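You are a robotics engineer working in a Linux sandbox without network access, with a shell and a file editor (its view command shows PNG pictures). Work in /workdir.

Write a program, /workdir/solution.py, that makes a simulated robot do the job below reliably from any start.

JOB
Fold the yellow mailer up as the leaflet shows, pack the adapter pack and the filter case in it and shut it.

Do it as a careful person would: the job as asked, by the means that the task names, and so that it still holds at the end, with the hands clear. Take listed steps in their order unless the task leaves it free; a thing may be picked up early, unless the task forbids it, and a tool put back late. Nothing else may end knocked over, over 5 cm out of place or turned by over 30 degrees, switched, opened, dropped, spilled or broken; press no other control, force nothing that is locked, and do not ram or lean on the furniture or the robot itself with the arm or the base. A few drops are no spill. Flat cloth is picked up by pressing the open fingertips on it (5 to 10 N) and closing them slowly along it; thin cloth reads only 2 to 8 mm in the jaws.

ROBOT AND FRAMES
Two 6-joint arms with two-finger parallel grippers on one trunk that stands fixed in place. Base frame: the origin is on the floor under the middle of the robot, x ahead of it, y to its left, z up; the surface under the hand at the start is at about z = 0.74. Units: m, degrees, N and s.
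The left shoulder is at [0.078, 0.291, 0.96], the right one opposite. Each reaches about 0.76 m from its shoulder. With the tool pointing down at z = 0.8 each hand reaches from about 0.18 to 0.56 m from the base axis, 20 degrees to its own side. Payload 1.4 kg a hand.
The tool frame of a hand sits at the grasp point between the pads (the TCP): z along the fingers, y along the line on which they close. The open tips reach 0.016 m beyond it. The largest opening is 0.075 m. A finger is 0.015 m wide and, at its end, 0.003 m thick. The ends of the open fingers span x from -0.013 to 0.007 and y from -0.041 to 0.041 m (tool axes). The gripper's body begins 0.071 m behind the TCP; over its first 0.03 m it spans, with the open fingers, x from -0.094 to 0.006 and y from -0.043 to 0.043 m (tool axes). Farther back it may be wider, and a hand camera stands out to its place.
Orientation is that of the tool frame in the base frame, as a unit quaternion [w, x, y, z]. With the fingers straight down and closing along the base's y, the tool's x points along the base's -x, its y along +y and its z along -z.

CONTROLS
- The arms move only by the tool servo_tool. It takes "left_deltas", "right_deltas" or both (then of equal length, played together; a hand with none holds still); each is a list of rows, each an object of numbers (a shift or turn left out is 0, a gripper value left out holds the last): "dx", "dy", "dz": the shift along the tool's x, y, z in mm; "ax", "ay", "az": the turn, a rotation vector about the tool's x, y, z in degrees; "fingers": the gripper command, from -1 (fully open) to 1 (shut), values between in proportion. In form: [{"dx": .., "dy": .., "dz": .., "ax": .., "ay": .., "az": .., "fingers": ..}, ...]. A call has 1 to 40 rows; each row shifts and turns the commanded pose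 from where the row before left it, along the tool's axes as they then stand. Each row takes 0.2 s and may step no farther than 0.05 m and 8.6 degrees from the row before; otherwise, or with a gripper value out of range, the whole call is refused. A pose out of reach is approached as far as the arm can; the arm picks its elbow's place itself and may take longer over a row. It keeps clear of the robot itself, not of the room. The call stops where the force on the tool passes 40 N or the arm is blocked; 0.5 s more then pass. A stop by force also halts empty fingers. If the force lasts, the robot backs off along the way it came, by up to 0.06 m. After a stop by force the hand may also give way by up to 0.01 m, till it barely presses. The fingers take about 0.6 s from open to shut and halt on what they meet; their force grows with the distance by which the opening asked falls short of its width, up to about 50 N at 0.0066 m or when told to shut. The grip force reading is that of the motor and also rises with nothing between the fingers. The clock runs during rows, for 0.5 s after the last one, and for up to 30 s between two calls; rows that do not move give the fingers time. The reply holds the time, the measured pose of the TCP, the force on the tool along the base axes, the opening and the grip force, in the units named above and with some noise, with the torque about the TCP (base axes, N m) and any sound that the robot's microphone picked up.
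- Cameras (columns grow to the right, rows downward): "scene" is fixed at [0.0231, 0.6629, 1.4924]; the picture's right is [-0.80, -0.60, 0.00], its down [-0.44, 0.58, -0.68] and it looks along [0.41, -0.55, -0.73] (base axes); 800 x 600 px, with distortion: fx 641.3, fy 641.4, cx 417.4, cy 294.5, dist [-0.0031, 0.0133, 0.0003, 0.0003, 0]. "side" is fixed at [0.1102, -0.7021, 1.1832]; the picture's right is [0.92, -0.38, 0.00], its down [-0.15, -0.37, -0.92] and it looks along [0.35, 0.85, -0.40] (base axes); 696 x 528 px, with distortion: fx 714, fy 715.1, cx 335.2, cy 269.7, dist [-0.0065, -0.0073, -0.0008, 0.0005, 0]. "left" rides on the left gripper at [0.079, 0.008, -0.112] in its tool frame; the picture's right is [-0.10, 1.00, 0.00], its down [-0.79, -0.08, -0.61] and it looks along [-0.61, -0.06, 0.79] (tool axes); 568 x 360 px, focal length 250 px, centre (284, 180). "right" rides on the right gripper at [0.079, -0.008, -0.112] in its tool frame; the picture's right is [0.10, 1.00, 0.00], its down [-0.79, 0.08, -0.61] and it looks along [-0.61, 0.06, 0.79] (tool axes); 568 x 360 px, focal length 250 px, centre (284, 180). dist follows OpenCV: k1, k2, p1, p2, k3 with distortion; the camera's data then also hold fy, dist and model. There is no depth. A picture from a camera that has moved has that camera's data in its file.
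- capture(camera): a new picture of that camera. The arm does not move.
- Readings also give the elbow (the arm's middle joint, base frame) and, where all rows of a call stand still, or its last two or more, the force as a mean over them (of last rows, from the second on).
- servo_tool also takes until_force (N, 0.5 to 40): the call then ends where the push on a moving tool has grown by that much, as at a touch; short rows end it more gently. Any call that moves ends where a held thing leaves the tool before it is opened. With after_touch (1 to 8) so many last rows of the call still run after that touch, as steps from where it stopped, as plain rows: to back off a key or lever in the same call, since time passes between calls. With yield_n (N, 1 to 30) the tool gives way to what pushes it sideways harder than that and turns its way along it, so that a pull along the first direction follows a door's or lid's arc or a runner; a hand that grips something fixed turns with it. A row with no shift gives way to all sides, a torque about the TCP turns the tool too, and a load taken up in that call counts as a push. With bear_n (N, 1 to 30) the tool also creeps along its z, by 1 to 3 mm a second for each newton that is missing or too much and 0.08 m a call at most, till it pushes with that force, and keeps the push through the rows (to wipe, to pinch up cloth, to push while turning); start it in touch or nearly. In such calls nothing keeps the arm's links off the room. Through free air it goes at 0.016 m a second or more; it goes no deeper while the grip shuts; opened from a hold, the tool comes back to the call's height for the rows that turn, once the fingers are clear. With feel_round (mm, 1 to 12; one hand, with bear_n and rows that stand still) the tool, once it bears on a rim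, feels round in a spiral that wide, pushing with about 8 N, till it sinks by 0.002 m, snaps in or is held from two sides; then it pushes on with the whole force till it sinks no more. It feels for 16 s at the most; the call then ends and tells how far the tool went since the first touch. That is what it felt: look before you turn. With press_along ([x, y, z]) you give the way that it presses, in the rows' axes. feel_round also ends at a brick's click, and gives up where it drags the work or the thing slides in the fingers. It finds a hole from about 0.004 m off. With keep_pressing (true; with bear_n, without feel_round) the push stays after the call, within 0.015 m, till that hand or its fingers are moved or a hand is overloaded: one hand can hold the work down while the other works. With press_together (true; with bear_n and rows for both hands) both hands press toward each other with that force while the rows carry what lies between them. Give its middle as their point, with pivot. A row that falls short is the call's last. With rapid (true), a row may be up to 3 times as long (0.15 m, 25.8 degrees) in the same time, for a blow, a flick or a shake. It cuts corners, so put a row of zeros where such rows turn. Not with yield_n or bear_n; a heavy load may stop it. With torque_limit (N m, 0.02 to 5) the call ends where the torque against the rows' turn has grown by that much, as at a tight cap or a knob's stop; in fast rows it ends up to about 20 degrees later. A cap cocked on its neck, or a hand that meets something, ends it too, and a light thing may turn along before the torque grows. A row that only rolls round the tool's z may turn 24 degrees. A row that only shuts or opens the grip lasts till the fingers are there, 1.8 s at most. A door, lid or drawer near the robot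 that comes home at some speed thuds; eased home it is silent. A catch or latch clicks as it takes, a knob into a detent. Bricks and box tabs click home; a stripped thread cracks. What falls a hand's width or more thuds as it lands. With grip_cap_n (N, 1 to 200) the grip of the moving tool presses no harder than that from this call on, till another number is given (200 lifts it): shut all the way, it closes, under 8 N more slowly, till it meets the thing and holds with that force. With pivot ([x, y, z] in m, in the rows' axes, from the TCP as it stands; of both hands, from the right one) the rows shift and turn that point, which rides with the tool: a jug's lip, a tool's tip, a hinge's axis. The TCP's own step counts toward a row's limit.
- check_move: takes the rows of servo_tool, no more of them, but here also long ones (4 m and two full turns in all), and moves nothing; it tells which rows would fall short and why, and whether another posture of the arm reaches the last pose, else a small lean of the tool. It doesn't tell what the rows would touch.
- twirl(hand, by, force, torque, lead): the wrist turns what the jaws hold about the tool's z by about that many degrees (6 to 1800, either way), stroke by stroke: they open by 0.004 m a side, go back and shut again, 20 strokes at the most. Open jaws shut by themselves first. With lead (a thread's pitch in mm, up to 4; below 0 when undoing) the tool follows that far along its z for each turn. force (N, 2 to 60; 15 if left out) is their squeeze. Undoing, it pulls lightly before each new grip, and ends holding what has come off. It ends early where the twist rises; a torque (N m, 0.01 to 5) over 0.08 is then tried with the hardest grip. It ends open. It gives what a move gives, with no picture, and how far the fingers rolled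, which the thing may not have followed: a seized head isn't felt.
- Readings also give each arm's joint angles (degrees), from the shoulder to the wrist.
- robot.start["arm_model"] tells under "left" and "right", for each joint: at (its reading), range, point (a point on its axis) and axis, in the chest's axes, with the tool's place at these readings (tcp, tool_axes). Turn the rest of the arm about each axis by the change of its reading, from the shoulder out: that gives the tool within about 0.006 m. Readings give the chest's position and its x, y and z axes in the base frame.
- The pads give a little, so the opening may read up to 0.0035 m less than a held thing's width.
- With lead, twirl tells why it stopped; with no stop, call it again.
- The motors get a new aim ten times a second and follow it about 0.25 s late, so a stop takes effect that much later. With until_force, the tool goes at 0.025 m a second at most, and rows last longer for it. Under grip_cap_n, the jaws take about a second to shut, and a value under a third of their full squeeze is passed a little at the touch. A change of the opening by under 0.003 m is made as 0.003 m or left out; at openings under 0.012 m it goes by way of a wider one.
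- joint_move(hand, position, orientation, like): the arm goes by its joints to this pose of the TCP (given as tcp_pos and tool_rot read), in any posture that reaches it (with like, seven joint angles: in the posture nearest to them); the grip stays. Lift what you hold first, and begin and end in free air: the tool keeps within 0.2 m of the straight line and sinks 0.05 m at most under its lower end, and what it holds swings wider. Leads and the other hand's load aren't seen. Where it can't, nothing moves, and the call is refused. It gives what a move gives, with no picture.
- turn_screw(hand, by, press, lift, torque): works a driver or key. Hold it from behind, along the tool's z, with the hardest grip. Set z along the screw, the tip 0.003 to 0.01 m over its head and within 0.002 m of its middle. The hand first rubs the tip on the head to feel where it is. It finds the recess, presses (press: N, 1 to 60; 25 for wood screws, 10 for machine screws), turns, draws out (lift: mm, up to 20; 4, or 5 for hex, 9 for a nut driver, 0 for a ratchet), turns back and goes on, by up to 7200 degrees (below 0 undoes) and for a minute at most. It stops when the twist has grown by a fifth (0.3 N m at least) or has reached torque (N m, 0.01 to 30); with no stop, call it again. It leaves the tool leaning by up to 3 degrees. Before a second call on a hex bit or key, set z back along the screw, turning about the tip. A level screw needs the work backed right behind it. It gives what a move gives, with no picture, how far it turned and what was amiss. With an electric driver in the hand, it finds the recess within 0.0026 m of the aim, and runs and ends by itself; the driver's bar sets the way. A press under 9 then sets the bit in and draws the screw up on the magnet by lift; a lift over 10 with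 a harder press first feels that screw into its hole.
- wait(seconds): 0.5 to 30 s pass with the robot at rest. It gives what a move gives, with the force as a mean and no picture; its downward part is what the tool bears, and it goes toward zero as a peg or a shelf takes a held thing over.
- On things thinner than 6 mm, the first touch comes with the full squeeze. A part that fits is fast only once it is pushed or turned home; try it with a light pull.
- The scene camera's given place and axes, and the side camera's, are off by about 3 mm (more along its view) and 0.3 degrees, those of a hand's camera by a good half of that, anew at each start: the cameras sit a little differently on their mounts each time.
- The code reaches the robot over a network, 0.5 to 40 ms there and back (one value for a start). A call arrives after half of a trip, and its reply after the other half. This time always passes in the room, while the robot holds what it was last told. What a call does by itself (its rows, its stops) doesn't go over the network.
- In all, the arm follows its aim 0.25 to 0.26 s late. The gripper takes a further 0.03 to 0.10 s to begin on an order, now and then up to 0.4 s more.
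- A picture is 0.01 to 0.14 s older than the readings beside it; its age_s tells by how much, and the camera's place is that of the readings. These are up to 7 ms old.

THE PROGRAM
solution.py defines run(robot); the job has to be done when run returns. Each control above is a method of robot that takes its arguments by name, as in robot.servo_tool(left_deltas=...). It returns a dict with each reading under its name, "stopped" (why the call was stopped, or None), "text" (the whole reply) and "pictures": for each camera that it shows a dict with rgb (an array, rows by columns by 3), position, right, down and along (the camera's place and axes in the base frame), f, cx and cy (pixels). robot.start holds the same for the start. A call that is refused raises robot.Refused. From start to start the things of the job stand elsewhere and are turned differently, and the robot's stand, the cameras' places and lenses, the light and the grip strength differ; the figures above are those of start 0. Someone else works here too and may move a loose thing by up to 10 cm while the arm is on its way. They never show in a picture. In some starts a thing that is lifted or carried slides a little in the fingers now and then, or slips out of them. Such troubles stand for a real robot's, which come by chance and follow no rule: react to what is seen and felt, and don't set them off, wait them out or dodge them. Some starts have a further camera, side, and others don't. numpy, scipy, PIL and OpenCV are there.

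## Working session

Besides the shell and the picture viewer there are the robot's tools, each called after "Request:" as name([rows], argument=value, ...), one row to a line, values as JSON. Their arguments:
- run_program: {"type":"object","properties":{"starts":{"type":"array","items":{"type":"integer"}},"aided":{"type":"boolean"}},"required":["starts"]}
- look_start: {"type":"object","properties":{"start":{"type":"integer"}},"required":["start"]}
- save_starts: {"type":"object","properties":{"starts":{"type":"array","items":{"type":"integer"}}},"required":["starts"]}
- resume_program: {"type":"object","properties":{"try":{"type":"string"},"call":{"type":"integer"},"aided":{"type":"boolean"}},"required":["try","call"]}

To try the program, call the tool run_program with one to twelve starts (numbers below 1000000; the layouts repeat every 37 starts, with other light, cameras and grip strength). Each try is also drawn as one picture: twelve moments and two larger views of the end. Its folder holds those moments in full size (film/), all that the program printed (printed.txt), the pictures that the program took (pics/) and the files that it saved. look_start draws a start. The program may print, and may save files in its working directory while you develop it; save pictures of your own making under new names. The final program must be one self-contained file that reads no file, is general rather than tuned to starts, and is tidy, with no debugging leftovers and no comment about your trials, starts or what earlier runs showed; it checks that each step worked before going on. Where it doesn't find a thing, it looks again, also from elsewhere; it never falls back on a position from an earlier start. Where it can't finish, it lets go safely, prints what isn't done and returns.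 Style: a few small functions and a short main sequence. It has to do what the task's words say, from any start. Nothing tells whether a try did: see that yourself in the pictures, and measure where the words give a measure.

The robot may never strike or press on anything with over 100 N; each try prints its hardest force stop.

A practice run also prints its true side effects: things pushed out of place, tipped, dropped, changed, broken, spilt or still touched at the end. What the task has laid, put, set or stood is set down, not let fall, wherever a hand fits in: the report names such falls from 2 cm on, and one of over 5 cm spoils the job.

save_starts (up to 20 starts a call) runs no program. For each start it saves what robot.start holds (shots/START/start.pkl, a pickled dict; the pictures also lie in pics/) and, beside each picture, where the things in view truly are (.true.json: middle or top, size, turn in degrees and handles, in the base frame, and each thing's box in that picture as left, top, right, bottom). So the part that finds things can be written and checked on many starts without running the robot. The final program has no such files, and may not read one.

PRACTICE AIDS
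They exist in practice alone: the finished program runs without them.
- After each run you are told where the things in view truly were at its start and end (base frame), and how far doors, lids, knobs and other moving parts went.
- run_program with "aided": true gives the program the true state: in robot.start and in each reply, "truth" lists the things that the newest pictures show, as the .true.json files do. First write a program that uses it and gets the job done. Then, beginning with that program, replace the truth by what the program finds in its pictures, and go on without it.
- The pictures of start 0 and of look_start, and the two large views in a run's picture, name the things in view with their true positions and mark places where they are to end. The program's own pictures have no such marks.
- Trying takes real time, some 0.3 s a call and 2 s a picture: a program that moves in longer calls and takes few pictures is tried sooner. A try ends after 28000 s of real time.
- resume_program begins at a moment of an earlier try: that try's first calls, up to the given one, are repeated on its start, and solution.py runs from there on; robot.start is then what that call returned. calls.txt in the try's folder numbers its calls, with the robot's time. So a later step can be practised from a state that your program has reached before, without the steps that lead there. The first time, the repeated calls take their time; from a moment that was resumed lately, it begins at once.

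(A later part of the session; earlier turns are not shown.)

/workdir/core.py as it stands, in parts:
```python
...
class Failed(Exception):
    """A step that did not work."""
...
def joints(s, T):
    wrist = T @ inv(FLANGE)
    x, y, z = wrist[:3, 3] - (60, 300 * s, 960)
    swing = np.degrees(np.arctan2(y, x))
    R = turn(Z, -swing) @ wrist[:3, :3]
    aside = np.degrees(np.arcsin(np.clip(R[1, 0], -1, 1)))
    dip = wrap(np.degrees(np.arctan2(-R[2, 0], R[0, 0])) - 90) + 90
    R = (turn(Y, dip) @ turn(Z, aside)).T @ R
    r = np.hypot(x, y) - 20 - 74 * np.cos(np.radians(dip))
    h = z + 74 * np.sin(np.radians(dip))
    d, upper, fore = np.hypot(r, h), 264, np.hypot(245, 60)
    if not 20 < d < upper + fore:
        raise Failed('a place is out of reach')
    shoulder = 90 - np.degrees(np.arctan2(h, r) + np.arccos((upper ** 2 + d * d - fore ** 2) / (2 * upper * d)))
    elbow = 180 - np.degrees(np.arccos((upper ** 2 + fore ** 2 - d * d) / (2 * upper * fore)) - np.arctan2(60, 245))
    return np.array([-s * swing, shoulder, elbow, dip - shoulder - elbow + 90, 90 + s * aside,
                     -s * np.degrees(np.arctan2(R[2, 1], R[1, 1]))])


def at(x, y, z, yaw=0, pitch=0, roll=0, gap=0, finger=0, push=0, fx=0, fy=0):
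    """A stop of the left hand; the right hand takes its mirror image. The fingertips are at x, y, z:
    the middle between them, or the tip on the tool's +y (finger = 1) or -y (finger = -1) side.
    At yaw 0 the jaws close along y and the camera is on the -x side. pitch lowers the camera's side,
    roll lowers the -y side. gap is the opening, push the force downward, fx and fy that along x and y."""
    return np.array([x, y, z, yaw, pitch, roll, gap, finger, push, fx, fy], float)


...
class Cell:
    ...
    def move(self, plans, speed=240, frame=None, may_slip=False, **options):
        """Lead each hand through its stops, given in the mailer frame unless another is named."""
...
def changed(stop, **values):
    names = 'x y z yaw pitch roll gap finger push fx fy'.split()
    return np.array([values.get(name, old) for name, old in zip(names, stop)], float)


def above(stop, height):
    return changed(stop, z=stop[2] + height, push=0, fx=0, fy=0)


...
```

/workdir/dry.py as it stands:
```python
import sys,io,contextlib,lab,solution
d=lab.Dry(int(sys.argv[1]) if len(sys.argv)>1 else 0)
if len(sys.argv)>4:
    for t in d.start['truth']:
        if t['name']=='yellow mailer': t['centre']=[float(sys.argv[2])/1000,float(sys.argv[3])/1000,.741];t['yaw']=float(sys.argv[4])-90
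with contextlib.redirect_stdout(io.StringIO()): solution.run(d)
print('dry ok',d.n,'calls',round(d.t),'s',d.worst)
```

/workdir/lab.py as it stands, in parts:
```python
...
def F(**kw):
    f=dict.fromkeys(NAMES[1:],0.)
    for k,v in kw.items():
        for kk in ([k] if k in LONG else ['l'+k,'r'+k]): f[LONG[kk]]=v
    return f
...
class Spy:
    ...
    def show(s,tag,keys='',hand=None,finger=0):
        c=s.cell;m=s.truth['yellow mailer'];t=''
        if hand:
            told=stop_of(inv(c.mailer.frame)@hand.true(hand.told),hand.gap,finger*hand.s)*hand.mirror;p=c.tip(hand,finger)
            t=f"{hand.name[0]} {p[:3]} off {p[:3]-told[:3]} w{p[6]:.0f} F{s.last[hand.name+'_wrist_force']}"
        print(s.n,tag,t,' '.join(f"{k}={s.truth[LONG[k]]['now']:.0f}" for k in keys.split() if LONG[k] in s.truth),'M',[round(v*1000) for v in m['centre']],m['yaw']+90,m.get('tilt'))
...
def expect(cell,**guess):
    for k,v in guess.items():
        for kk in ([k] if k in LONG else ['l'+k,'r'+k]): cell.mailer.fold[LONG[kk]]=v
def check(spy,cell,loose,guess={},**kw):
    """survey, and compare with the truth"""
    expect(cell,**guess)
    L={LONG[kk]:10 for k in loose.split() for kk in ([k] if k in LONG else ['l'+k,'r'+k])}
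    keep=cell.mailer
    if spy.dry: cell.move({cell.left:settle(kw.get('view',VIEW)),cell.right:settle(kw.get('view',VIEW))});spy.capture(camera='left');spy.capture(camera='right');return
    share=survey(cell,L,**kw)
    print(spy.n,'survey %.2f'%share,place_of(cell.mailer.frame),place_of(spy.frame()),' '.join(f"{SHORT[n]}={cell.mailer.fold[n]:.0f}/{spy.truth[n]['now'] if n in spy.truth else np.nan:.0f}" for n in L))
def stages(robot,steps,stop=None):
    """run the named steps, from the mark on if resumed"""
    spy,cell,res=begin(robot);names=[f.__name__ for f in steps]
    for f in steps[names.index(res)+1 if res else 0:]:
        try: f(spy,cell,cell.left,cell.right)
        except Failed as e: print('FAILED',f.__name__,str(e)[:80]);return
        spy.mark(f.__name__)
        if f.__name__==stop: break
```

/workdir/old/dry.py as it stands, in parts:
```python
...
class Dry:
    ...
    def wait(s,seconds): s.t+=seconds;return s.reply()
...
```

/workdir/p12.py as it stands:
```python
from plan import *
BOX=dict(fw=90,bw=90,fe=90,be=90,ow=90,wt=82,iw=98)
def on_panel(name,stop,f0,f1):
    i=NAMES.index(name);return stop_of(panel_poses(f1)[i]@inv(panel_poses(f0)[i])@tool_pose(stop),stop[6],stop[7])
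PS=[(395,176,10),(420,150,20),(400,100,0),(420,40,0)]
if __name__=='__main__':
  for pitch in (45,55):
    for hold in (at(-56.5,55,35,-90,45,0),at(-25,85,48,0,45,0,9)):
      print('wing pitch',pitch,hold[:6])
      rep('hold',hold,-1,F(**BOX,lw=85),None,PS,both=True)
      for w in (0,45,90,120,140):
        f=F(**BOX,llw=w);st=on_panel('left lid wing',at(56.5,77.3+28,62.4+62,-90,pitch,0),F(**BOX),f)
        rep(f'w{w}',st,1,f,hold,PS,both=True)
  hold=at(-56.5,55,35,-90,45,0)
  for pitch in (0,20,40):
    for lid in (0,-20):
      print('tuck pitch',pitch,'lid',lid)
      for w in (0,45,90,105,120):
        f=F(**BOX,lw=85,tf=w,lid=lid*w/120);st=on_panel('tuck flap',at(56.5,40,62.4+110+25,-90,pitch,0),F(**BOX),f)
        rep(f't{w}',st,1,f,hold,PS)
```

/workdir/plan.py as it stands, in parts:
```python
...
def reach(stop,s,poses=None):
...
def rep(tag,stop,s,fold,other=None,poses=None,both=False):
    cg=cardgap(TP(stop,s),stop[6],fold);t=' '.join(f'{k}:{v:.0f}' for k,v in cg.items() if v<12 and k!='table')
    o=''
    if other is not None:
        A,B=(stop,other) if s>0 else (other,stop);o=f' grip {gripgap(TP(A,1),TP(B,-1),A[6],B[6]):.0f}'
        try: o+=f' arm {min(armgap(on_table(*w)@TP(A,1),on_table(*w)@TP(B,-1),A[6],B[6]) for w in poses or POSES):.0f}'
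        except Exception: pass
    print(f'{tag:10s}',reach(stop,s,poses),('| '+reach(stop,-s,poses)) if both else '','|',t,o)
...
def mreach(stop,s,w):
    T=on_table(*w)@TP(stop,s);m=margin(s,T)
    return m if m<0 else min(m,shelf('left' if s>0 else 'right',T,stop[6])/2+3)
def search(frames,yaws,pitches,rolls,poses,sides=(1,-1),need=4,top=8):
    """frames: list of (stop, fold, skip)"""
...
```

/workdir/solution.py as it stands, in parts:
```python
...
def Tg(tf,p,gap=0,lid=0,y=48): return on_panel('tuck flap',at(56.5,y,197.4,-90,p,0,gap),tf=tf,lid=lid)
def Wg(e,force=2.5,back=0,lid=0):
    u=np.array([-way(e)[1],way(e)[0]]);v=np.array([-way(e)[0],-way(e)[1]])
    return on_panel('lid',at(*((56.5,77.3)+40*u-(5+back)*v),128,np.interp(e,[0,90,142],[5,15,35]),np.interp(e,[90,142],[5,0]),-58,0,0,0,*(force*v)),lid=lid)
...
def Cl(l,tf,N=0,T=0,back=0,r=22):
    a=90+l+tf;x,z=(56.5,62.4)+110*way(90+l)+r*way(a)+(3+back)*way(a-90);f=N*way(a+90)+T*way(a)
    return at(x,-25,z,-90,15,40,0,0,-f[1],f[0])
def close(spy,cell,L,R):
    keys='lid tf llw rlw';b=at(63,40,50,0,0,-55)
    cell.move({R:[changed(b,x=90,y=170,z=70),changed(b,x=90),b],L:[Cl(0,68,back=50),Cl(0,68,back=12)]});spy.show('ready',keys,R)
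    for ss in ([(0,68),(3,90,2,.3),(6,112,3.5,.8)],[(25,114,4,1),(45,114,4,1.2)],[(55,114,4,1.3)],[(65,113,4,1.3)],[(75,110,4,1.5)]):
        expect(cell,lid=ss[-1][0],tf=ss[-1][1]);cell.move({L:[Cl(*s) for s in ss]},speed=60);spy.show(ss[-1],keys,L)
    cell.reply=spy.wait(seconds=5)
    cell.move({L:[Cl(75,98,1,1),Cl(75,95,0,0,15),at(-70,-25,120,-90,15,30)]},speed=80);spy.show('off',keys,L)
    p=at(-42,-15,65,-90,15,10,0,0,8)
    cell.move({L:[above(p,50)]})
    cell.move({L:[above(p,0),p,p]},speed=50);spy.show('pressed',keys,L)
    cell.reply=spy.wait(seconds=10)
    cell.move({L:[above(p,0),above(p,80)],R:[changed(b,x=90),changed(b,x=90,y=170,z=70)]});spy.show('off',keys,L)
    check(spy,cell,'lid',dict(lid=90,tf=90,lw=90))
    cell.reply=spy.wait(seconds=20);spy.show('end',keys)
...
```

```bash
cd /workdir && sed -i "s/except Failed as e: print('FAILED',f.__name__,str(e)\[:80\]);return/except Failed as e: print('FAILED',f.__name__,str(e)[:80],[t.lineno for t in __import__('traceback').extract_tb(e.__traceback__)],file=sys.stderr if spy.dry else sys.stdout);return/" lab.py && python dry.py 0; python - <<'E'
from p12 import *
from solution import Cl
PS=[(395,140,10),(380,180,10),(400,100,10),(395,130,0),(395,130,20)]
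f=F(**BOX,tf=68,lw=84)
for o in ((0,0,-55),(0,10,-55),(15,10,-55),(15,0,-55),(25,10,-55),(0,20,-55)):
  for x,y in ((63,40),(80,40),(80,130)):
    rep(f'{o}{x},{y}',at(x,y,50,*o),-1,f,None,PS)
for st in (Cl(0,68,back=50),Cl(0,68,back=12),Cl(6,112),Cl(75,110),at(-70,-25,120,-90,15,30),at(-42,-15,65,-90,15,10)): rep('L',st,1,f,at(63,40,50,0,0,-55),PS)
E
```

```text
dry ok 180 calls 388 s [11.  16.1  6.2  2.7 10.8]
(0, 0, -55)63,40 31(J3) 28(J3) 36(J5) 42(J5) far  | bw:1 lid:1 rbe:5 row:3 rwt:5 riw:5 rlw:2 
(0, 0, -55)80,40 12(J3) far 24(J3) 41(J5) far  |  
(0, 0, -55)80,130 25(J3) 30(J3) 25(J3) 37(J5) far  |  
(0, 10, -55)63,40 41(J5) 44(J5) 39(J5) 46(J5) 13(J3)  | bw:0 lid:-6 rbe:3 row:1 rwt:2 riw:2 rlw:-17 
(0, 10, -55)80,40 39(J3) 36(J3) 39(J5) 46(J5) far  | lid:9 rlw:9 
(0, 10, -55)80,130 36(J5) 38(J5) 35(J5) 40(J5) far  |  
(15, 10, -55)63,40 51(J5) 55(J5) 48(J5) 59(J5) 44(J5)  | bw:-10 lid:-17 rbe:4 row:2 rwt:0 riw:-1 rlw:-27 
(15, 10, -55)80,40 51(J5) 54(J5) 48(J5) 58(J5) 44(J5)  | bw:4 lid:-0 rbe:6 row:4 rwt:7 riw:8 rlw:-3 
(15, 10, -55)80,130 44(J5) 48(J5) 41(J5) 50(J5) 39(J5)  |  
(15, 0, -55)63,40 46(J5) 49(J5) 44(J5) 53(J5) 40(J5)  | bw:-7 lid:-8 rbe:4 row:3 rwt:0 riw:1 rlw:-21 
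(15, 0, -55)80,40 46(J5) 49(J5) 43(J5) 52(J5) 30(J3)  | bw:7 lid:8 rbe:9 row:6 rwt:9 riw:10 rlw:9 
(15, 0, -55)80,130 40(J5) 43(J5) 38(J5) 45(J5) 26(J3)  |  
(25, 10, -55)63,40 60(J5) 58(J6) 57(J5) 54(J6) 51(J5)  | bw:-16 lid:-24 rbe:5 row:4 rwt:0 riw:1 rlw:-27 
(25, 10, -55)80,40 60(J5) 59(J6) 56(J5) 55(J6) 51(J5)  | bw:0 lid:-12 rbe:4 row:4 rwt:0 riw:1 rlw:-11 
(25, 10, -55)80,130 52(J5) 56(J5) 48(J5) 59(J5) 44(J5)  |  
(0, 20, -55)63,40 44(J5) 47(J5) 42(J5) 51(J5) 38(J5)  | bw:-2 lid:-14 rbe:2 row:1 rwt:-0 riw:-15 rlw:-22 
(0, 20, -55)80,40 44(J5) 47(J5) 41(J5) 50(J5) 28(J3)  | lid:1 rlw:1 
(0, 20, -55)80,130 38(J5) 41(J5) 36(J5) 43(J5) 25(J3)  |  
L          61(J4) 59(J3) 58(J4) 64(J4) 56(J4)  |   grip inf
L          60(J3) 51(J3) 65(J5) 57(J3) 61(J5)  |   grip 88
L          53(J3) 44(J3) 61(J3) 50(J3) 60(J5)  | tf:-8  grip 80
L          34(J3) 25(J3) 44(J3) 28(J3) 46(J3)  |   grip 58
L          42(J3) 33(J3) 51(J3) 37(J3) 52(J3)  |   grip 94
L          52(J3) 44(J3) 59(J3) 51(J3) 56(J3)  |   grip 39!! 1 cal 6 grip,arm,shelf,limL,limR [  inf 139.8 172.    2.7  15.1] rows [0 0 0 0 0] [19. 16. 92. 72. 90. 19.]
!! 96 go 104 grip,arm,shelf,limL,limR [26.7 34.6  6.2 23.5 56.3] rows [0 0 8 8 0] [ 14.  17. 152. -10. 102.  20.]
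FAILED close a place is out of reach [168, 211, 404, 368, 352, 299]
```

```bash
cd /workdir && python - <<'E'
from p12 import *
PS=[(395,140,10),(380,180,10),(400,100,10),(395,130,0),(395,130,18)]
f=F(**BOX,tf=68,lw=84)
for x,y in ((64,45),(65,55)):
  print(x,y)
  search([(at(x,y,46),f,())],range(-40,41,8),range(-20,21,5),(-63,-55,-45,-35),PS,(-1,),2,6)
E
```

```text
64 45
  o=(-40, -20, -63) clear 13 (bw) reach [-99, -99, -99, -99, -99]
  o=(-40, -20, -55) clear 13 (bw) reach [-99, -99, -99, -99, -99]
  o=(-40, -15, -63) clear 13 (bw) reach [-99, -99, -99, -99, -99]
  o=(-40, -15, -55) clear 12 (bw) reach [-99, -99, -99, -99, -99]
  o=(-40, -10, -63) clear 12 (bw) reach [-99, -99, -99, -99, -99]
  o=(-32, -20, -63) clear 12 (bw) reach [-99, -99, -99, -99, -99]
65 55
  o=(-40, -20, -63) clear 14 (table) reach [-99, -99, -99, -99, -99]
  o=(-40, -20, -55) clear 14 (bw) reach [-99, -99, -99, -99, -99]
  o=(-40, -20, -45) clear 13 (bw) reach [-99, -99, -99, -99, -99]
  o=(-40, -15, -63) clear 14 (bw) reach [-99, -99, -99, -99, -99]
  o=(-40, -15, -55) clear 13 (bw) reach [-99, -99, -99, -99, -99]
  o=(-40, -15, -45) clear 12 (bw) reach [-99, -99, -99, -99, -99]
```

```bash
cd /workdir && python - <<'E'
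from p12 import *
from solution import Cl
PS=[(395,140,10),(380,180,10),(400,100,10),(395,130,0),(395,130,20)]
f=F(**BOX,tf=68,lw=84)
for o in ((0,0,-55),(-8,0,-55),(-8,-5,-55),(-15,0,-55)):
  for x,y in ((63,40),(85,40),(85,150)):
    rep(f'{o}{x},{y}',at(x,y,50,*o),1,f,None,PS)
for o in ((-90,15,40),(-90,30,35),(-70,30,30)):
 for st in (Cl(0,68,back=50),Cl(6,112),Cl(75,110),at(-70,-25,120),at(-42,-15,65)): st[3:6]=o;rep('R',st,-1,f,at(63,40,50,0,0,-55),PS)
E
```

```text
(0, 0, -55)63,40 33(J5) 33(J5) 34(J5) 33(J5) 35(J5)  | bw:1 lid:1 lbe:5 low:3 lwt:5 liw:5 llw:2 
(0, 0, -55)85,40 33(J5) 33(J5) 34(J5) 33(J5) 35(J5)  |  
(0, 0, -55)85,150 28(J4) 19(J4) 33(J5) 9(J4) 33(J5)  |  
(-8, 0, -55)63,40 33(J5) 34(J5) 33(J5) 25(J4) 33(J5)  | bw:3 lid:3 lbe:9 low:8 lwt:11 liw:10 llw:8 
(-8, 0, -55)85,40 33(J5) 30(J4) 33(J5) 19(J4) 33(J5)  |  
(-8, 0, -55)85,150 14(J4) 6(J4) 23(J4) far 34(J5)  |  
(-8, -5, -55)63,40 33(J5) 28(J4) 33(J5) 18(J4) 33(J5)  | bw:4 lid:4 lbe:11 low:9 liw:12 llw:9 
(-8, -5, -55)85,40 30(J4) 23(J4) 33(J5) 10(J4) 33(J5)  |  
(-8, -5, -55)85,150 7(J4) -0(J4) 16(J4) far 29(J4)  |  
(-15, 0, -55)63,40 28(J4) 22(J4) 33(J5) 10(J4) 33(J5)  | bw:4 lid:4 llw:12 
(-15, 0, -55)85,40 23(J4) 17(J4) 30(J4) 0(J4) 33(J5)  |  
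(-15, 0, -55)85,150 1(J4) -5(J4) 10(J4) far 24(J4)  |  
R          far far 38(J3) far 32(J3)  |   grip inf
R          45(J3) 23(J3) 61(J4) 37(J3) 59(J3)  | tf:-8  grip 73 arm 20
R          61(J5) 58(J3) 62(J5) 56(J5) 68(J5)  |   grip 67 arm 36
R          60(J5) 57(J3) 61(J5) 55(J5) 67(J5)  |   grip 98 arm 9
R          62(J5) 60(J5) 63(J5) 56(J5) 69(J5)  | fw:11  grip 65 arm 49
R          36(J3) 10(J3) 52(J3) 37(J3) 44(J3)  |   grip inf arm 73
R          61(J3) 48(J3) 72(J3) 59(J3) 67(J3)  | tf:-17  grip 74 arm 67
R          74(J5) 72(J5) 65(J3) 67(J5) 66(J3)  |   grip 79 arm 75
R          73(J5) 70(J5) 65(J3) 65(J5) 66(J3)  |   grip inf arm 59
R          74(J3) 73(J5) 64(J3) 67(J5) 66(J3)  | fw:11  grip 79 arm 88
R          far far 32(J3) far 22(J3)  |   grip inf
R          43(J3) 21(J3) 59(J3) 38(J3) 55(J3)  | tf:-17  grip 73 arm 34
R          65(J5) 60(J3) 67(J5) 59(J5) 72(J5)  |   grip 59 arm 49
R          64(J5) 58(J3) 65(J5) 58(J4) 71(J5)  |   grip 99 arm 25
R          66(J5) 62(J3) 68(J5) 60(J5) 74(J5)  | fw:11  grip 60 arm 62
```

```bash
cd /workdir && python - <<'E'
s=open('solution.py').read()
s=s.replace("def close(spy,cell,L,R):","def close(spy,cell,R,L):").replace("return at(x,-25,z,-90,15,40,0,0,-f[1],f[0])","return at(x,-25,z,-90,22,35,0,0,-f[1],f[0])")
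s=s.replace("changed(b,x=90,y=170,z=70)","changed(b,x=75,y=150,z=70)").replace("changed(b,x=90)","changed(b,x=80)").replace("Cl(0,68,back=50)","changed(Cl(0,68,back=25),y=60)").replace("-90,15,30","-90,22,30").replace("-90,15,10","-90,22,10")
open('solution.py','w').write(s)
E
CARD="close" python dry.py 0 2>&1 | grep -v " go "
```

```text
!! 1 cal 6 grip,arm,shelf,limL,limR [  inf 139.8 172.    2.7  15.1] rows [0 0 0 0 0] [19. 16. 92. 72. 90. 19.]
  card 181 close 211 l:bw=1@11 l:lid=-4@11 l:low=3@11 l:llw=-14@11 / 11
  card 184 close 213 r:tf=4@0 / 1
  card 185 close 213 r:lid=2@0 r:tf=1@0 / 1
  card 186 close 213 r:lid=1@0 r:tf=0@1 / 1
  card 190 close 218 r:lid=-24@7 r:tf=-6@6 / 8
  card 192 close 220 r:lid=-13@0 r:tf=-6@0 / 3
dry ok 196 calls 441 s [11.  16.1  6.2  2.7 10.8]
```

```bash
cd /workdir && sed -i 's/b=at(63,40,50,0,0,-55)/b=at(64,40,50,-8,0,-55)/' solution.py && python dry.py 0 2>&1 | grep -v " go "
```

```text
!! 1 cal 6 grip,arm,shelf,limL,limR [  inf 139.8 172.    2.7  15.1] rows [0 0 0 0 0] [19. 16. 92. 72. 90. 19.]
dry ok 196 calls 441 s [11.  16.1  6.2  2.7 10.8]
```

Request:
resume_program(try="runs/063_start0", call=188, aided=true)

```text
start 0: the program ran to its end; ended at 471 s after 16 calls; force stops 0; side effects: none; picture: runs/065_start0/film.png
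truly, at the start (base frame, m): yellow mailer middle [0.395, 0.176, 0.741], turned -80.0 degrees; adapter pack middle [0.385, -0.105, 0.753], turned -3.0 degrees; yellow mailer inside top [0.399, 0.177, 0.743], turned -80.0 degrees; filter case middle [0.379, -0.195, 0.752], turned -3.0 degrees; goods tray middle [0.382, -0.15, 0.746], turned -3.0 degrees; yellow mailer right inner wall middle [0.427, -0.007, 0.741], turned to 0.0 degrees (shut 90.0, open 0.0); yellow mailer right front ear middle [0.33, 0.053, 0.741], turned to -0.0 degrees (shut 90.0, open 0.0); yellow mailer right wall top middle [0.422, 0.026, 0.741], turned to 0.0 degrees (shut 90.0, open 0.0); yellow mailer right outer wall middle [0.416, 0.059, 0.741], turned to -0.0 degrees (shut 90.0, open 0.0); yellow mailer front wall middle [0.309, 0.161, 0.741], turned to 0.0 degrees (shut 90.0, open 0.0); yellow mailer left front ear middle [0.291, 0.269, 0.741], turned to -0.0 degrees (shut 90.0, open 0.0); yellow mailer left outer wall middle [0.374, 0.293, 0.741], turned to -0.0 degrees (shut 90.0, open 0.0); yellow mailer right back ear middle [0.498, 0.083, 0.741], turned to 0.0 degrees (shut 90.0, open 0.0); yellow mailer back wall middle [0.481, 0.191, 0.741], turned to -0.0 degrees (shut 90.0, open 0.0); yellow mailer left wall top middle [0.368, 0.327, 0.741], turned to 0.0 degrees (shut 90.0, open 0.0); yellow mailer left inner wall middle [0.362, 0.359, 0.741], turned to 0.0 degrees (shut 90.0, open 0.0)
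truly, at the end (base frame, m): yellow mailer middle [0.397, 0.139, 0.741], turned -80.0 degrees; adapter pack middle [0.381, 0.171, 0.752], turned -74.0 degrees; yellow mailer inside top [0.401, 0.14, 0.743], turned -80.0 degrees; filter case middle [0.393, 0.105, 0.751], turned -86.0 degrees; yellow mailer left lid wing middle [0.41, 0.222, 0.855], turned to 83.6 degrees (shut 90.0, open 0.0); yellow mailer right lid wing middle [0.438, 0.066, 0.855], turned to 83.4 degrees (shut 90.0, open 0.0); yellow mailer left wall top middle [0.382, 0.223, 0.803], turned to 82.7 degrees (shut 90.0, open 0.0); yellow mailer right wall top middle [0.412, 0.055, 0.803], turned to 82.5 degrees (shut 90.0, open 0.0); yellow mailer left outer wall middle [0.382, 0.226, 0.772], turned to 89.6 degrees (shut 90.0, open 0.0); yellow mailer right outer wall middle [0.413, 0.052, 0.772], turned to 89.6 degrees (shut 90.0, open 0.0); yellow mailer left inner wall middle [0.383, 0.219, 0.773], turned to 96.5 degrees (shut 90.0, open 0.0); yellow mailer right inner wall middle [0.412, 0.059, 0.773], turned to 96.8 degrees (shut 90.0, open 0.0); yellow mailer tuck flap middle [0.414, 0.142, 0.919], turned to 67.4 degrees (shut 90.0, open 0.0); yellow mailer left back ear middle [0.413, 0.229, 0.77], turned to 89.5 degrees (shut 90.0, open 0.0); yellow mailer lid middle [0.446, 0.148, 0.857], turned to 5.6 degrees (shut 90.0, open 0.0); yellow mailer front wall middle [0.342, 0.129, 0.772], turned to 90.0 degrees (shut 90.0, open 0.0)
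truly, parts that move: yellow mailer right inner wall turns from 90 (shut) to 0 (open) degrees: 0 at the start, 0 to 96.8 on the way, 96.8 at the end; yellow mailer right front ear turns from 90 (shut) to 0 (open) degrees: -0 at the start, -0 to -0 on the way, -0 at the end; yellow mailer right wall top turns from 90 (shut) to 0 (open) degrees: 0 at the start, 0 to 82.5 on the way, 82.5 at the end; yellow mailer right outer wall turns from 90 (shut) to 0 (open) degrees: -0 at the start, -0 to 89.6 on the way, 89.6 at the end; yellow mailer front wall turns from 90 (shut) to 0 (open) degrees: 0 at the start, 0 to 90.5 on the way, 90 at the end; yellow mailer left front ear turns from 90 (shut) to 0 (open) degrees: -0 at the start, -0 to -0 on the way, -0 at the end; yellow mailer left outer wall turns from 90 (shut) to 0 (open) degrees: -0 at the start, -0 to 89.6 on the way, 89.6 at the end; yellow mailer right back ear turns from 90 (shut) to 0 (open) degrees: 0 at the start, 0 to 0 on the way, 0 at the end
resumed at wing2 188
189 ready l [64.5 40.1 48.5] off [ 0.5  0.1 -1.5] w0 F[6.2, 2.6, -3.5] lid=-1 tf=67 llw=84 rlw=83 M [398, 139, 741] 10.0 0
190 (6, 112, 3.5, 0.8) r [ 28.3 -24.8 166.7] off [ 7.6 -3.5  9.8] w0 F[2.5, 3.3, 4.5] lid=6 tf=108 llw=84 rlw=83 M [398, 139, 741] 10.0 0
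191 (45, 114, 4, 1.2) r [-26.9 -22.1 121. ] off [2.2 0.4 0.9] w0 F[1.5, 2.9, 0.5] lid=6 tf=71 llw=84 rlw=83 M [398, 139, 741] 10.0 0
192 (55, 114, 4, 1.3) r [-35.8 -21.8 106. ] off [0.5 1.4 0.3] w0 F[-1.3, -2.6, -0.6] lid=6 tf=68 llw=84 rlw=83 M [398, 139, 741] 10.0 0
193 (65, 113, 4, 1.3) r [-40.6 -23.2  89.6] off [ 0.5  0.9 -0.4] w0 F[0.0, -0.5, 1.8] lid=6 tf=68 llw=84 rlw=83 M [398, 139, 741] 10.0 0
194 (75, 110, 4, 1.5) r [-44.6 -23.2  72.3] off [-0.4  1.4 -0.3] w0 F[0.3, 0.3, 1.5] lid=6 tf=68 llw=84 rlw=83 M [398, 139, 741] 10.0 0
196 off r [-70.5 -24.1 118.2] off [-0.5  0.9 -1.8] w0 F[2.1, 5.2, -2.3] lid=6 tf=68 llw=84 rlw=83 M [397, 139, 741] 10.0 0
198 pressed r [-48.8  -6.4  53.5] off [ 2.5 -1.  -0.4] w0 F[2.9, 3.5, 0.4] lid=6 tf=68 llw=84 rlw=83 M [397, 139, 741] 10.0 0
200 off r [-42.8 -13.9 141.5] off [-0.8  1.1 -3.5] w0 F[-3.2, -4.3, -1.9] lid=6 tf=67 llw=84 rlw=83 M [397, 139, 741] 10.0 0
203 survey 0.43 [398.4 134.8   9.9] [397. 139.  10.] lid=86/6
204 end  lid=6 tf=67 llw=84 rlw=83 M [397, 139, 741] 10.0 0
MARK close call 204 t=471.4
```

```bash
cd /workdir && cat > p17.py <<'E'
from p12 import *
PS=[(395,140,10),(375,180,10),(400,100,10),(395,130,0),(395,130,20),(375,150,10)]
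def V(l,tf,rho,pitch=25,r=30,y=-20):
    a=90+l+tf;d=r*way(a)+1.3*way(a-90);x,z=(56.5,62.4)+110*way(90+l)+d
    g=(1.3-d@way(l))/way(rho-l)[0];u=way(rho)*g;u[1]/=way(pitch)[0]
    return at(x,y,z,-90,pitch,np.degrees(np.arctan2(u[1],u[0])),np.hypot(*u),-1)
if __name__=='__main__':
 for p in (15,25,35):
  for l,tf,rho in ((0,68,0),(0,116,0),(0,116,10),(20,116,20),(40,116,30),(60,116,35),(70,114,35)):
    st=V(l,tf,rho,p);rep(f'{p} {l} {tf} {rho} g{st[6]:.0f}',st,-1,F(**BOX,tf=tf,lid=l,lw=88),at(64,40,50,-8,0,-55),PS)
E
python p17.py
```

```text
15 0 68 0 g29 far far far far far far  | tf:11  grip 80
15 0 116 0 g29 far far far far far far  | lid:2 tf:2  grip 68
15 0 116 10 g29 far far far far far far  | lid:7 tf:6  grip 71
15 20 116 20 g29 18(J3) far 38(J4) 14(J3) 34(J4) 20(J3)  | lid:2 tf:2  grip 80
15 40 116 30 g30 53(J4) 38(J3) 60(J4) 47(J4) 61(J4) 52(J4)  | lid:2 tf:3  grip 84 arm 21
15 60 116 35 g32 66(J3) 52(J3) 68(J5) 58(J3) 72(J6) 64(J4)  | lid:5 tf:10  grip 73 arm 25
15 70 114 35 g36 66(J5) 54(J3) 68(J5) 60(J3) 72(J6) 65(J5)  | lid:7 tf:8  grip 68 arm 31
25 0 68 0 g29 far far far far far far  | tf:10  grip 81
25 0 116 0 g29 far far far far far far  | lid:-5 tf:2  grip 68
25 0 116 10 g29 far far 18(J3) far far far  | lid:6 tf:4  grip 72
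25 20 116 20 g29 46(J3) 32(J3) 54(J4) 47(J3) 50(J4) 48(J3)  | lid:1 tf:0  grip 82 arm 60
25 40 116 30 g30 69(J3) 58(J3) 74(J4) 65(J4) 73(J6) 69(J4)  | lid:0 tf:2  grip 96 arm 53
25 60 116 35 g33 70(J5) 68(J5) 71(J3) 63(J5) 73(J3) 69(J5)  | lid:3 tf:8  grip 93 arm 53
25 70 114 35 g37 70(J5) 68(J5) 70(J3) 63(J5) 71(J3) 68(J5)  | lid:6 tf:8  grip 86 arm 57
35 0 68 0 g29 far far far far far far  | tf:8  grip 81
35 0 116 0 g29 far far far far far far  | lid:-5 tf:-2  grip 68
35 0 116 10 g29 28(J3) 3(J3) 45(J4) 40(J3) 24(J3) 33(J3)  | lid:4 tf:2  grip 74 arm 81
35 20 116 20 g30 64(J3) 55(J3) 70(J4) 66(J3) 66(J4) 65(J3)  | lid:-2 tf:-1  grip 84 arm 94
35 40 116 30 g31 79(J3) 73(J3) 69(J3) 72(J5) 72(J3) 78(J5)  | lid:-7 tf:-7  grip 98 arm 87
35 60 116 35 g34 71(J3) 70(J5) 61(J3) 64(J5) 63(J3) 71(J5)  | lid:-22 tf:5  grip 98 arm 83
35 70 114 35 g38 69(J3) 69(J5) 59(J3) 64(J5) 62(J3) 70(J3)  | lid:3 tf:8  grip 91 arm 86
```

```bash
cd /workdir && cat > p18.py <<'E'
from p17 import *
from solution import Tg,Wg
sets={'pack':[(at(2,y,z,0,33,y/3,62),-1) for y in (35,-35) for z in (12,90)],
 'holdR':[(Tg(0,80),-1),(Tg(0,80,40,0,130),-1)],'roll':[(Tg(122,85,0,-15),-1)],'wingL':[(Wg(e,0,15*(e==0),-10),1) for e in (0,90,145)]+[(changed(Wg(0,0,15,-10),y=150),1)],'holdL':[(Tg(72,25,0,-10,10),1)],'wingR':[(Wg(e,0,15*(e==0),-10),-1) for e in (0,90,145)]+[(changed(Wg(0,0,15,-10),y=150),-1)],
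 'back':[(at(64,40,50,-3,0,-55),-1),(at(76,40,50,0,0,-55),-1),(at(76,110,50,0,0,-55),-1)],'close':[(V(*a,15,30,-20),1) for a in ((0,68,0),(0,116,5),(70,114,35))]}
print(list(sets))
for x in (365,380,395):
  for y in (100,130,160,180):
    for psi in (0,5,10):
      m=[round(min(mreach(st,s,(x,y,psi)) for st,s in v)) for v in sets.values()]
      if min(m)>0: print(x,y,psi,m)
for p in (0,15):
  for l,tf,rho in ((0,68,0),(0,116,5),(20,116,20),(40,116,30),(60,116,35),(70,114,35)):
    st=V(l,tf,rho,p);rep(f'{p} {l} {tf} {rho} g{st[6]:.0f}',st,1,F(**BOX,tf=tf,lid=l,lw=88),at(64,40,50,-3,0,-55),[(380,130,5)])
E
python p18.py
```

```text
['pack', 'holdR', 'roll', 'wingL', 'holdL', 'wingR', 'back', 'close']
365 130 10 [26, 12, 3, 24, 20, 32, 35, 24]
365 160 5 [20, 19, 4, 8, 16, 34, 38, 23]
365 160 10 [26, 14, 6, 16, 17, 33, 36, 24]
365 180 10 [13, 16, 9, 11, 15, 33, 29, 24]
380 100 10 [34, 9, 2, 31, 27, 31, 34, 22]
380 130 5 [30, 15, 2, 14, 22, 33, 36, 21]
380 130 10 [34, 11, 5, 23, 23, 32, 35, 22]
380 160 5 [18, 18, 6, 5, 19, 34, 38, 22]
380 160 10 [26, 14, 9, 15, 19, 32, 25, 23]
395 100 5 [37, 12, 2, 20, 28, 32, 35, 18]
395 100 10 [41, 9, 4, 30, 30, 24, 32, 19]
395 130 5 [29, 14, 5, 11, 25, 33, 36, 19]
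395 130 10 [35, 11, 7, 22, 26, 22, 22, 21]
395 160 5 [6, 17, 8, 3, 22, 34, 34, 20]
0 0 68 0 g29 9(J4)  |   grip 84 arm 49
0 0 116 5 g29 21(J4)  | lid:6 tf:5  grip 70 arm 42
0 20 116 20 g29 44(J4)  | lid:4 tf:3  grip 64 arm 66
0 40 116 30 g29 57(J3)  | lid:3 tf:4  grip 54 arm 72
0 60 116 35 g32 48(J3)  | lid:7 tf:10  grip 40 arm 59
0 70 114 35 g36 46(J3)  | lid:9 tf:8  grip 28 arm 50
15 0 68 0 g29 21(J4)  | tf:11  grip 86 arm 81
15 0 116 5 g29 33(J4)  | lid:4 tf:3  grip 78 arm 72
15 20 116 20 g29 57(J4)  | lid:2 tf:2  grip 87 arm 92
15 40 116 30 g30 45(J3)  | lid:2 tf:3  grip 80 arm 95
15 60 116 35 g32 36(J3)  | lid:5 tf:10  grip 66 arm 92
15 70 114 35 g36 34(J3)  | lid:7 tf:8  grip 58 arm 83
```

```bash
cd /workdir && python - <<'E'
s=open('solution.py').read()
i=s.index('def Cl(')
s=s[:i]+'''def V(l,tf,N=0,M=0,r=30):
    a=90+l+tf;d=r*way(a)+1.3*way(a-90);x,z=(56.5,62.4)+110*way(90+l)+d;rho=np.interp(l,[0,20,60],[3,20,35])
    u=way(rho)*(1.3-d@way(l))/way(rho-l)[0];u[1]/=way(15)[0];f=N*way(a+90)-M*way(l)
    return at(x,-25,z,-90,15,np.degrees(np.arctan2(u[1],u[0])),np.hypot(*u),-1,-f[1],f[0])
def close(spy,cell,L,R):
    keys='lid tf llw rlw';b=at(64,40,50,-3,0,-55)
    cell.move({R:[changed(b,x=76,y=130,z=70),changed(b,x=76),b],L:[changed(V(0,68),gap=40,z=205,y=40),changed(V(0,68),gap=40,z=200)]});spy.show('ready',keys,R)
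    for ss in ([(0,95,2),(2,116,3,.5)],[(12,116,3,1)],[(25,116,3,1)],[(40,116,3,1.3)],[(52,116,3,1.5)],[(62,116,3,1.6)],[(70,113,3,1.6)]):
        expect(cell,lid=ss[-1][0],tf=ss[-1][1]);cell.move({L:[V(*s) for s in ss]},speed=60,may_slip=True);spy.show(ss[-1],keys,L,-1)
    def Lid(l,M):
        x,z=(56.5,62.4)+80*way(90+l)+1.3*way(l);f=-M*way(l)
        return at(x,-25,z,-90,15,np.interp(l,[70,90],[35,25]),70,1,-f[1],f[0])
    for l,M in ((72,1.5),(80,3),(90,5),(90,8)):
        expect(cell,lid=l,tf=180-l);cell.move({L:[Lid(l,M)]*2},speed=60,may_slip=True);spy.show(l,keys,L,1)
    cell.reply=spy.wait(seconds=10);p=Lid(90,0)
    cell.move({L:[p,above(p,80)],R:[changed(b,x=76),changed(b,x=76,y=130,z=70)]},may_slip=True);spy.show('off',keys,L)
    check(spy,cell,'lid',dict(lid=90,tf=90,lw=90))
    cell.reply=spy.wait(seconds=20);spy.show('end',keys)
def run(robot): stages(robot,[cal,caught,front,back1,back2,ears1,ears2,side1,side2,let_go,pack,tuck,wing1,wing2,close])
'''
open('solution.py','w').write(s)
E
CARD="close" python dry.py 0 2>&1 | grep -v " go "
```

```text
!! 1 cal 6 grip,arm,shelf,limL,limR [  inf 139.8 172.    2.7  15.1] rows [0 0 0 0 0] [19. 16. 92. 72. 90. 19.]
FAILED close a place is out of reach [168, 212, 404, 368, 352, 299]
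dry ok 180 calls 388 s [11.  16.1  6.2  2.7 10.8]
```

```bash
cd /workdir && python - <<'E'
from p17 import *
for y in (40,70,100,130):
  print(y,[reach(at(x,y,z,yaw,p,-55),-1,[(395,130,10),(398,139,10)]) for x,z,yaw,p in ((76,50,-3,0),(76,70,-3,0),(76,50,3,0),(76,50,3,5),(70,50,-3,0))])
E
```

```text
40 ['far far', 'far far', '34(J3) 29(J3)', '40(J5) 38(J3)', '14(J3) far']
70 ['11(J3) far', '10(J3) far', '37(J5) 33(J3)', '39(J5) 39(J5)', '21(J3) 12(J3)']
100 ['16(J3) far', '14(J3) far', '36(J5) 36(J3)', '37(J5) 38(J5)', '23(J3) 17(J3)']
130 ['16(J3) 6(J3)', '15(J3) 2(J3)', '35(J5) 35(J5)', '36(J5) 36(J5)', '24(J3) 18(J3)']
```

```bash
cd /workdir && python - <<'E'
s=open('core.py').read()
s=s.replace("""    d, upper, fore = np.hypot(r, h), 264, np.hypot(245, 60)
    if not 20 < d < upper + fore:
        raise Failed('a place is out of reach')
""","""    upper, fore = 264, np.hypot(245, 60)
    d = np.clip(np.hypot(r, h), 20, upper + fore - 0.01)
""")
open('core.py','w').write(s)
s=open('solution.py').read()
s=s.replace("b=at(64,40,50,-3,0,-55)","b=at(64,40,50,0,0,-55)").replace("changed(b,x=76","changed(b,yaw=4,x=76")
open('solution.py','w').write(s)
E
CARD="close" python dry.py 0 2>&1 | grep -v " go "
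```

```text
!! 1 cal 6 grip,arm,shelf,limL,limR [  inf 139.8 172.    2.7  15.1] rows [0 0 0 0 0] [19. 16. 92. 72. 90. 19.]
  card 181 close 212 r:bw=2@11 r:lid=-3@11 r:row=3@11 r:rlw=-11@11 / 11
  card 182 close 214 l:lid=2@3 l:tf=2@3 / 3
  card 183 close 214 l:lid=1@1 l:tf=1@1 / 1
  card 184 close 214 l:lid=0@2 l:tf=2@2 / 2
  card 185 close 214 l:lid=3@2 / 2
  card 188 close 214 l:tf=4@0 / 1
  card 192 close 219 l:lid=1@0 / 1
dry ok 198 calls 436 s [11.  16.1  6.2  2.7 10.8]
```

Request:
resume_program(try="runs/063_start0", call=188, aided=true)

```text
start 0: the program ran to its end; ended at 468 s after 18 calls; force stops 0; side effects: none; picture: runs/066_start0/film.png
truly, at the start (base frame, m): yellow mailer middle [0.395, 0.176, 0.741], turned -80.0 degrees; adapter pack middle [0.385, -0.105, 0.753], turned -3.0 degrees; yellow mailer inside top [0.399, 0.177, 0.743], turned -80.0 degrees; filter case middle [0.379, -0.195, 0.752], turned -3.0 degrees; goods tray middle [0.382, -0.15, 0.746], turned -3.0 degrees; yellow mailer right inner wall middle [0.427, -0.007, 0.741], turned to 0.0 degrees (shut 90.0, open 0.0); yellow mailer right front ear middle [0.33, 0.053, 0.741], turned to -0.0 degrees (shut 90.0, open 0.0); yellow mailer right wall top middle [0.422, 0.026, 0.741], turned to 0.0 degrees (shut 90.0, open 0.0); yellow mailer right outer wall middle [0.416, 0.059, 0.741], turned to -0.0 degrees (shut 90.0, open 0.0); yellow mailer front wall middle [0.309, 0.161, 0.741], turned to 0.0 degrees (shut 90.0, open 0.0); yellow mailer left front ear middle [0.291, 0.269, 0.741], turned to -0.0 degrees (shut 90.0, open 0.0); yellow mailer left outer wall middle [0.374, 0.293, 0.741], turned to -0.0 degrees (shut 90.0, open 0.0); yellow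 mailer right back ear middle [0.498, 0.083, 0.741], turned to 0.0 degrees (shut 90.0, open 0.0); yellow mailer back wall middle [0.481, 0.191, 0.741], turned to -0.0 degrees (shut 90.0, open 0.0); yellow mailer left wall top middle [0.368, 0.327, 0.741], turned to 0.0 degrees (shut 90.0, open 0.0); yellow mailer left inner wall middle [0.362, 0.359, 0.741], turned to 0.0 degrees (shut 90.0, open 0.0)
truly, at the end (base frame, m): yellow mailer middle [0.384, 0.128, 0.741], turned -88.0 degrees; adapter pack middle [0.373, 0.163, 0.752], turned -83.0 degrees; yellow mailer inside top [0.388, 0.129, 0.743], turned -88.0 degrees; filter case middle [0.377, 0.096, 0.751], turned -94.0 degrees; yellow mailer right lid wing middle [0.418, 0.05, 0.857], turned to 83.2 degrees (shut 90.0, open 0.0); yellow mailer right wall top middle [0.386, 0.043, 0.803], turned to 82.8 degrees (shut 90.0, open 0.0); yellow mailer left lid wing middle [0.413, 0.209, 0.857], turned to 83.5 degrees (shut 90.0, open 0.0); yellow mailer left wall top middle [0.381, 0.214, 0.803], turned to 82.9 degrees (shut 90.0, open 0.0); yellow mailer right outer wall middle [0.387, 0.04, 0.772], turned to 89.6 degrees (shut 90.0, open 0.0); yellow mailer right inner wall middle [0.386, 0.047, 0.773], turned to 96.5 degrees (shut 90.0, open 0.0); yellow mailer tuck flap middle [0.41, 0.129, 0.92], turned to 69.7 degrees (shut 90.0, open 0.0); yellow mailer left outer wall middle [0.381, 0.217, 0.772], turned to 89.6 degrees (shut 90.0, open 0.0); yellow mailer left inner wall middle [0.381, 0.21, 0.773], turned to 96.4 degrees (shut 90.0, open 0.0); yellow mailer lid middle [0.438, 0.13, 0.857], turned to 2.5 degrees (shut 90.0, open 0.0); yellow mailer left back ear middle [0.413, 0.214, 0.771], turned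 to 89.5 degrees (shut 90.0, open 0.0); yellow mailer front wall middle [0.327, 0.127, 0.772], turned to 90.1 degrees (shut 90.0, open 0.0)
truly, parts that move: yellow mailer right inner wall turns from 90 (shut) to 0 (open) degrees: 0 at the start, 0 to 96.8 on the way, 96.5 at the end; yellow mailer right front ear turns from 90 (shut) to 0 (open) degrees: -0 at the start, -0 to -0 on the way, -0 at the end; yellow mailer right wall top turns from 90 (shut) to 0 (open) degrees: 0 at the start, 0 to 82.8 on the way, 82.8 at the end; yellow mailer right outer wall turns from 90 (shut) to 0 (open) degrees: -0 at the start, -0 to 89.6 on the way, 89.6 at the end; yellow mailer front wall turns from 90 (shut) to 0 (open) degrees: 0 at the start, 0 to 91.3 on the way, 90.1 at the end; yellow mailer left front ear turns from 90 (shut) to 0 (open) degrees: -0 at the start, -0 to -0 on the way, -0 at the end; yellow mailer left outer wall turns from 90 (shut) to 0 (open) degrees: -0 at the start, -0 to 89.6 on the way, 89.6 at the end; yellow mailer right back ear turns from 90 (shut) to 0 (open) degrees: 0 at the start, 0 to 0 on the way, 0 at the end
resumed at wing2 188
189 ready r [65.5 41.  48.1] off [ 1.5  1.  -1.9] w0 F[-0.4, 0.1, 2.5] lid=-1 tf=66 llw=84 rlw=83 M [402, 136, 741] 5.0 0
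190 (2, 116, 3, 0.5) l [ 39.8 -25.2 168.4] off [12.7 -0.7 10.6] w28 F[1.8, -0.8, 16.7] lid=-6 tf=106 llw=84 rlw=83 M [402, 136, 742] 5.0 0
191 (12, 116, 3, 1) l [ 32.7 -25.6 163.2] off [23.3 -1.6 12.3] w28 F[1.6, 1.4, 12.6] lid=-2 tf=112 llw=84 rlw=83 M [402, 136, 742] 5.0 0
192 (25, 116, 3, 1) l [ 18.2 -25.9 156.9] off [27.2 -1.7 18.1] w28 F[-0.1, -0.2, 13.3] lid=7 tf=115 llw=84 rlw=83 M [402, 136, 742] 5.0 0
193 (40, 116, 3, 1.3) l [ 10.3 -25.8 148.9] off [36.5 -1.4 29.3] w29 F[-2.4, 2.7, 19.9] lid=12 tf=120 llw=84 rlw=83 M [402, 136, 742] 5.0 0
194 (52, 116, 3, 1.5) l [  3.8 -26.4 137.5] off [39.6 -1.7 36. ] w32 F[-3.5, 2.7, 22.1] lid=18 tf=122 llw=84 rlw=83 M [402, 136, 744] 5.0 2
195 (62, 116, 3, 1.6) l [-40.  -24.4  84.7] off [ 0.6  0.7 -0.6] w33 F[-0.1, -0.2, 0.8] lid=4 tf=71 llw=84 rlw=83 M [404, 135, 741] 5.0 0
196 (70, 113, 3, 1.6) l [-42.9 -25.   71.5] off [ 0.6  0.5 -0.3] w36 F[2.3, -1.3, -1.1] lid=4 tf=71 llw=84 rlw=83 M [404, 135, 741] 5.0 0
197 72 l [ -4.4 -17.6 106.1] off [17.6  5.8 20.9] w69 F[-1.4, 4.9, 14.3] lid=4 tf=71 llw=84 rlw=83 M [401, 134, 746] 4.0 5
198 80 l [  0.8 -18.5 103.8] off [28.2  3.3 31.7] w69 F[0.2, 2.8, 21.5] lid=4 tf=71 llw=84 rlw=83 M [402, 134, 742] 4.0 0
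199 90 l [  5.1 -18.6  92.5] off [36.3  1.4 35.9] w69 F[-1.5, 4.5, 27.0] lid=4 tf=71 llw=84 rlw=83 M [402, 134, 741] 4.0 0
200 90 l [  3.9 -17.6  91.2] off [39.7 -0.7 38.8] w69 F[-0.7, 4.9, 29.3] lid=4 tf=71 llw=84 rlw=83 M [402, 134, 741] 4.0 0
202 off l [-54.2 -26.4 128.5] off [ 1.   2.4 -0.9] w70 F[-0.4, 1.3, -3.5] lid=2 tf=70 llw=84 rlw=83 M [384, 128, 741] 2.0 0
205 survey 0.44 [384.6 123.5   1.5] [384. 128.   2.] lid=85/2
206 end  lid=2 tf=70 llw=84 rlw=83 M [384, 128, 741] 2.0 0
MARK close call 206 t=467.7
```

```bash
cd /workdir && python - <<'E'
from p17 import *
f=F(**BOX,tf=68,lw=84,lid=-4)
for y in (45,60,70):
  for o in ((0,0,-55),(-5,0,-55),(-10,0,-55),(-10,0,-63),(0,0,-63),(-10,5,-63)):
    rep(f'{y}{o}',at(64,y,46,*o),-1,f,None,[(395,130,10),(380,130,10),(380,130,5),(370,170,10)])
for o in ((-90,50,0),(-90,60,0),(-90,60,-10),(-100,60,0)):
    rep(f'{o}',at(64,60,46,*o),-1,f,None,[(395,130,10),(380,130,10),(380,130,5),(370,170,10)])
E
```

```text
45(0, 0, -55) 34(J3) 37(J5) 39(J5) 39(J3)  | bw:2 lid:0 rbe:4 row:3 rwt:6 riw:6 rlw:2 
45(-5, 0, -55) 11(J3) 29(J3) 37(J5) 23(J3)  | bw:3 lid:3 rbe:7 row:6 rwt:10 riw:9 rlw:4 Traceback (most recent call last):
  File "<stdin>", line 5, in <module>
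  File "/workdir/plan.py", line 19, in rep
    print(f'{tag:10s}',reach(stop,s,poses),('| '+reach(stop,-s,poses)) if both else '','|',t,o)
                       ~~~~~^^^^^^^^^^^^^^
  File "/workdir/plan.py", line 8, in reach
    q=joints(s,T);j=np.minimum(q-LIMITS[:,0],LIMITS[:,1]-q).argmin()+1;sh=shelf('left' if s>0 else 'right',T,stop[6])
                                                                          ~~~~~^^^^^^^^^^^^^^^^^^^^^^^^^^^^^^^^^^^^^^
  File "/workdir/lab.py", line 19, in shelf
    a,b=caps(name,T,gap);t=np.linspace(0,1,9)[:,None];p=a[:,2:,None]+t*(b-a)[:,2:,None]
        ~~~~^^^^^^^^^^^^
  File "/workdir/lab.py", line 14, in caps
    def caps(name,T,gap): return _c.place(np.array([kin.chain(name,kin.ik(name,T))]),np.array([G(gap)]),_C)
                                                    ~~~~~~~~~^^^^^^^^^^^^^^^^^^^^^
  File "/workdir/kin.py", line 17, in chain
    steps=[((60,300*s,960),-s*Z,q[0]),((20,0,0),Y,q[1]),((0,0,264),Y,q[2]-90),((245,0,60),Y,q[3]),((74,0,0),s*Z,q[4]-90),((0,0,0),-s*X,q[5])]
                                ~^^^
TypeError: 'NoneType' object is not subscriptable
```

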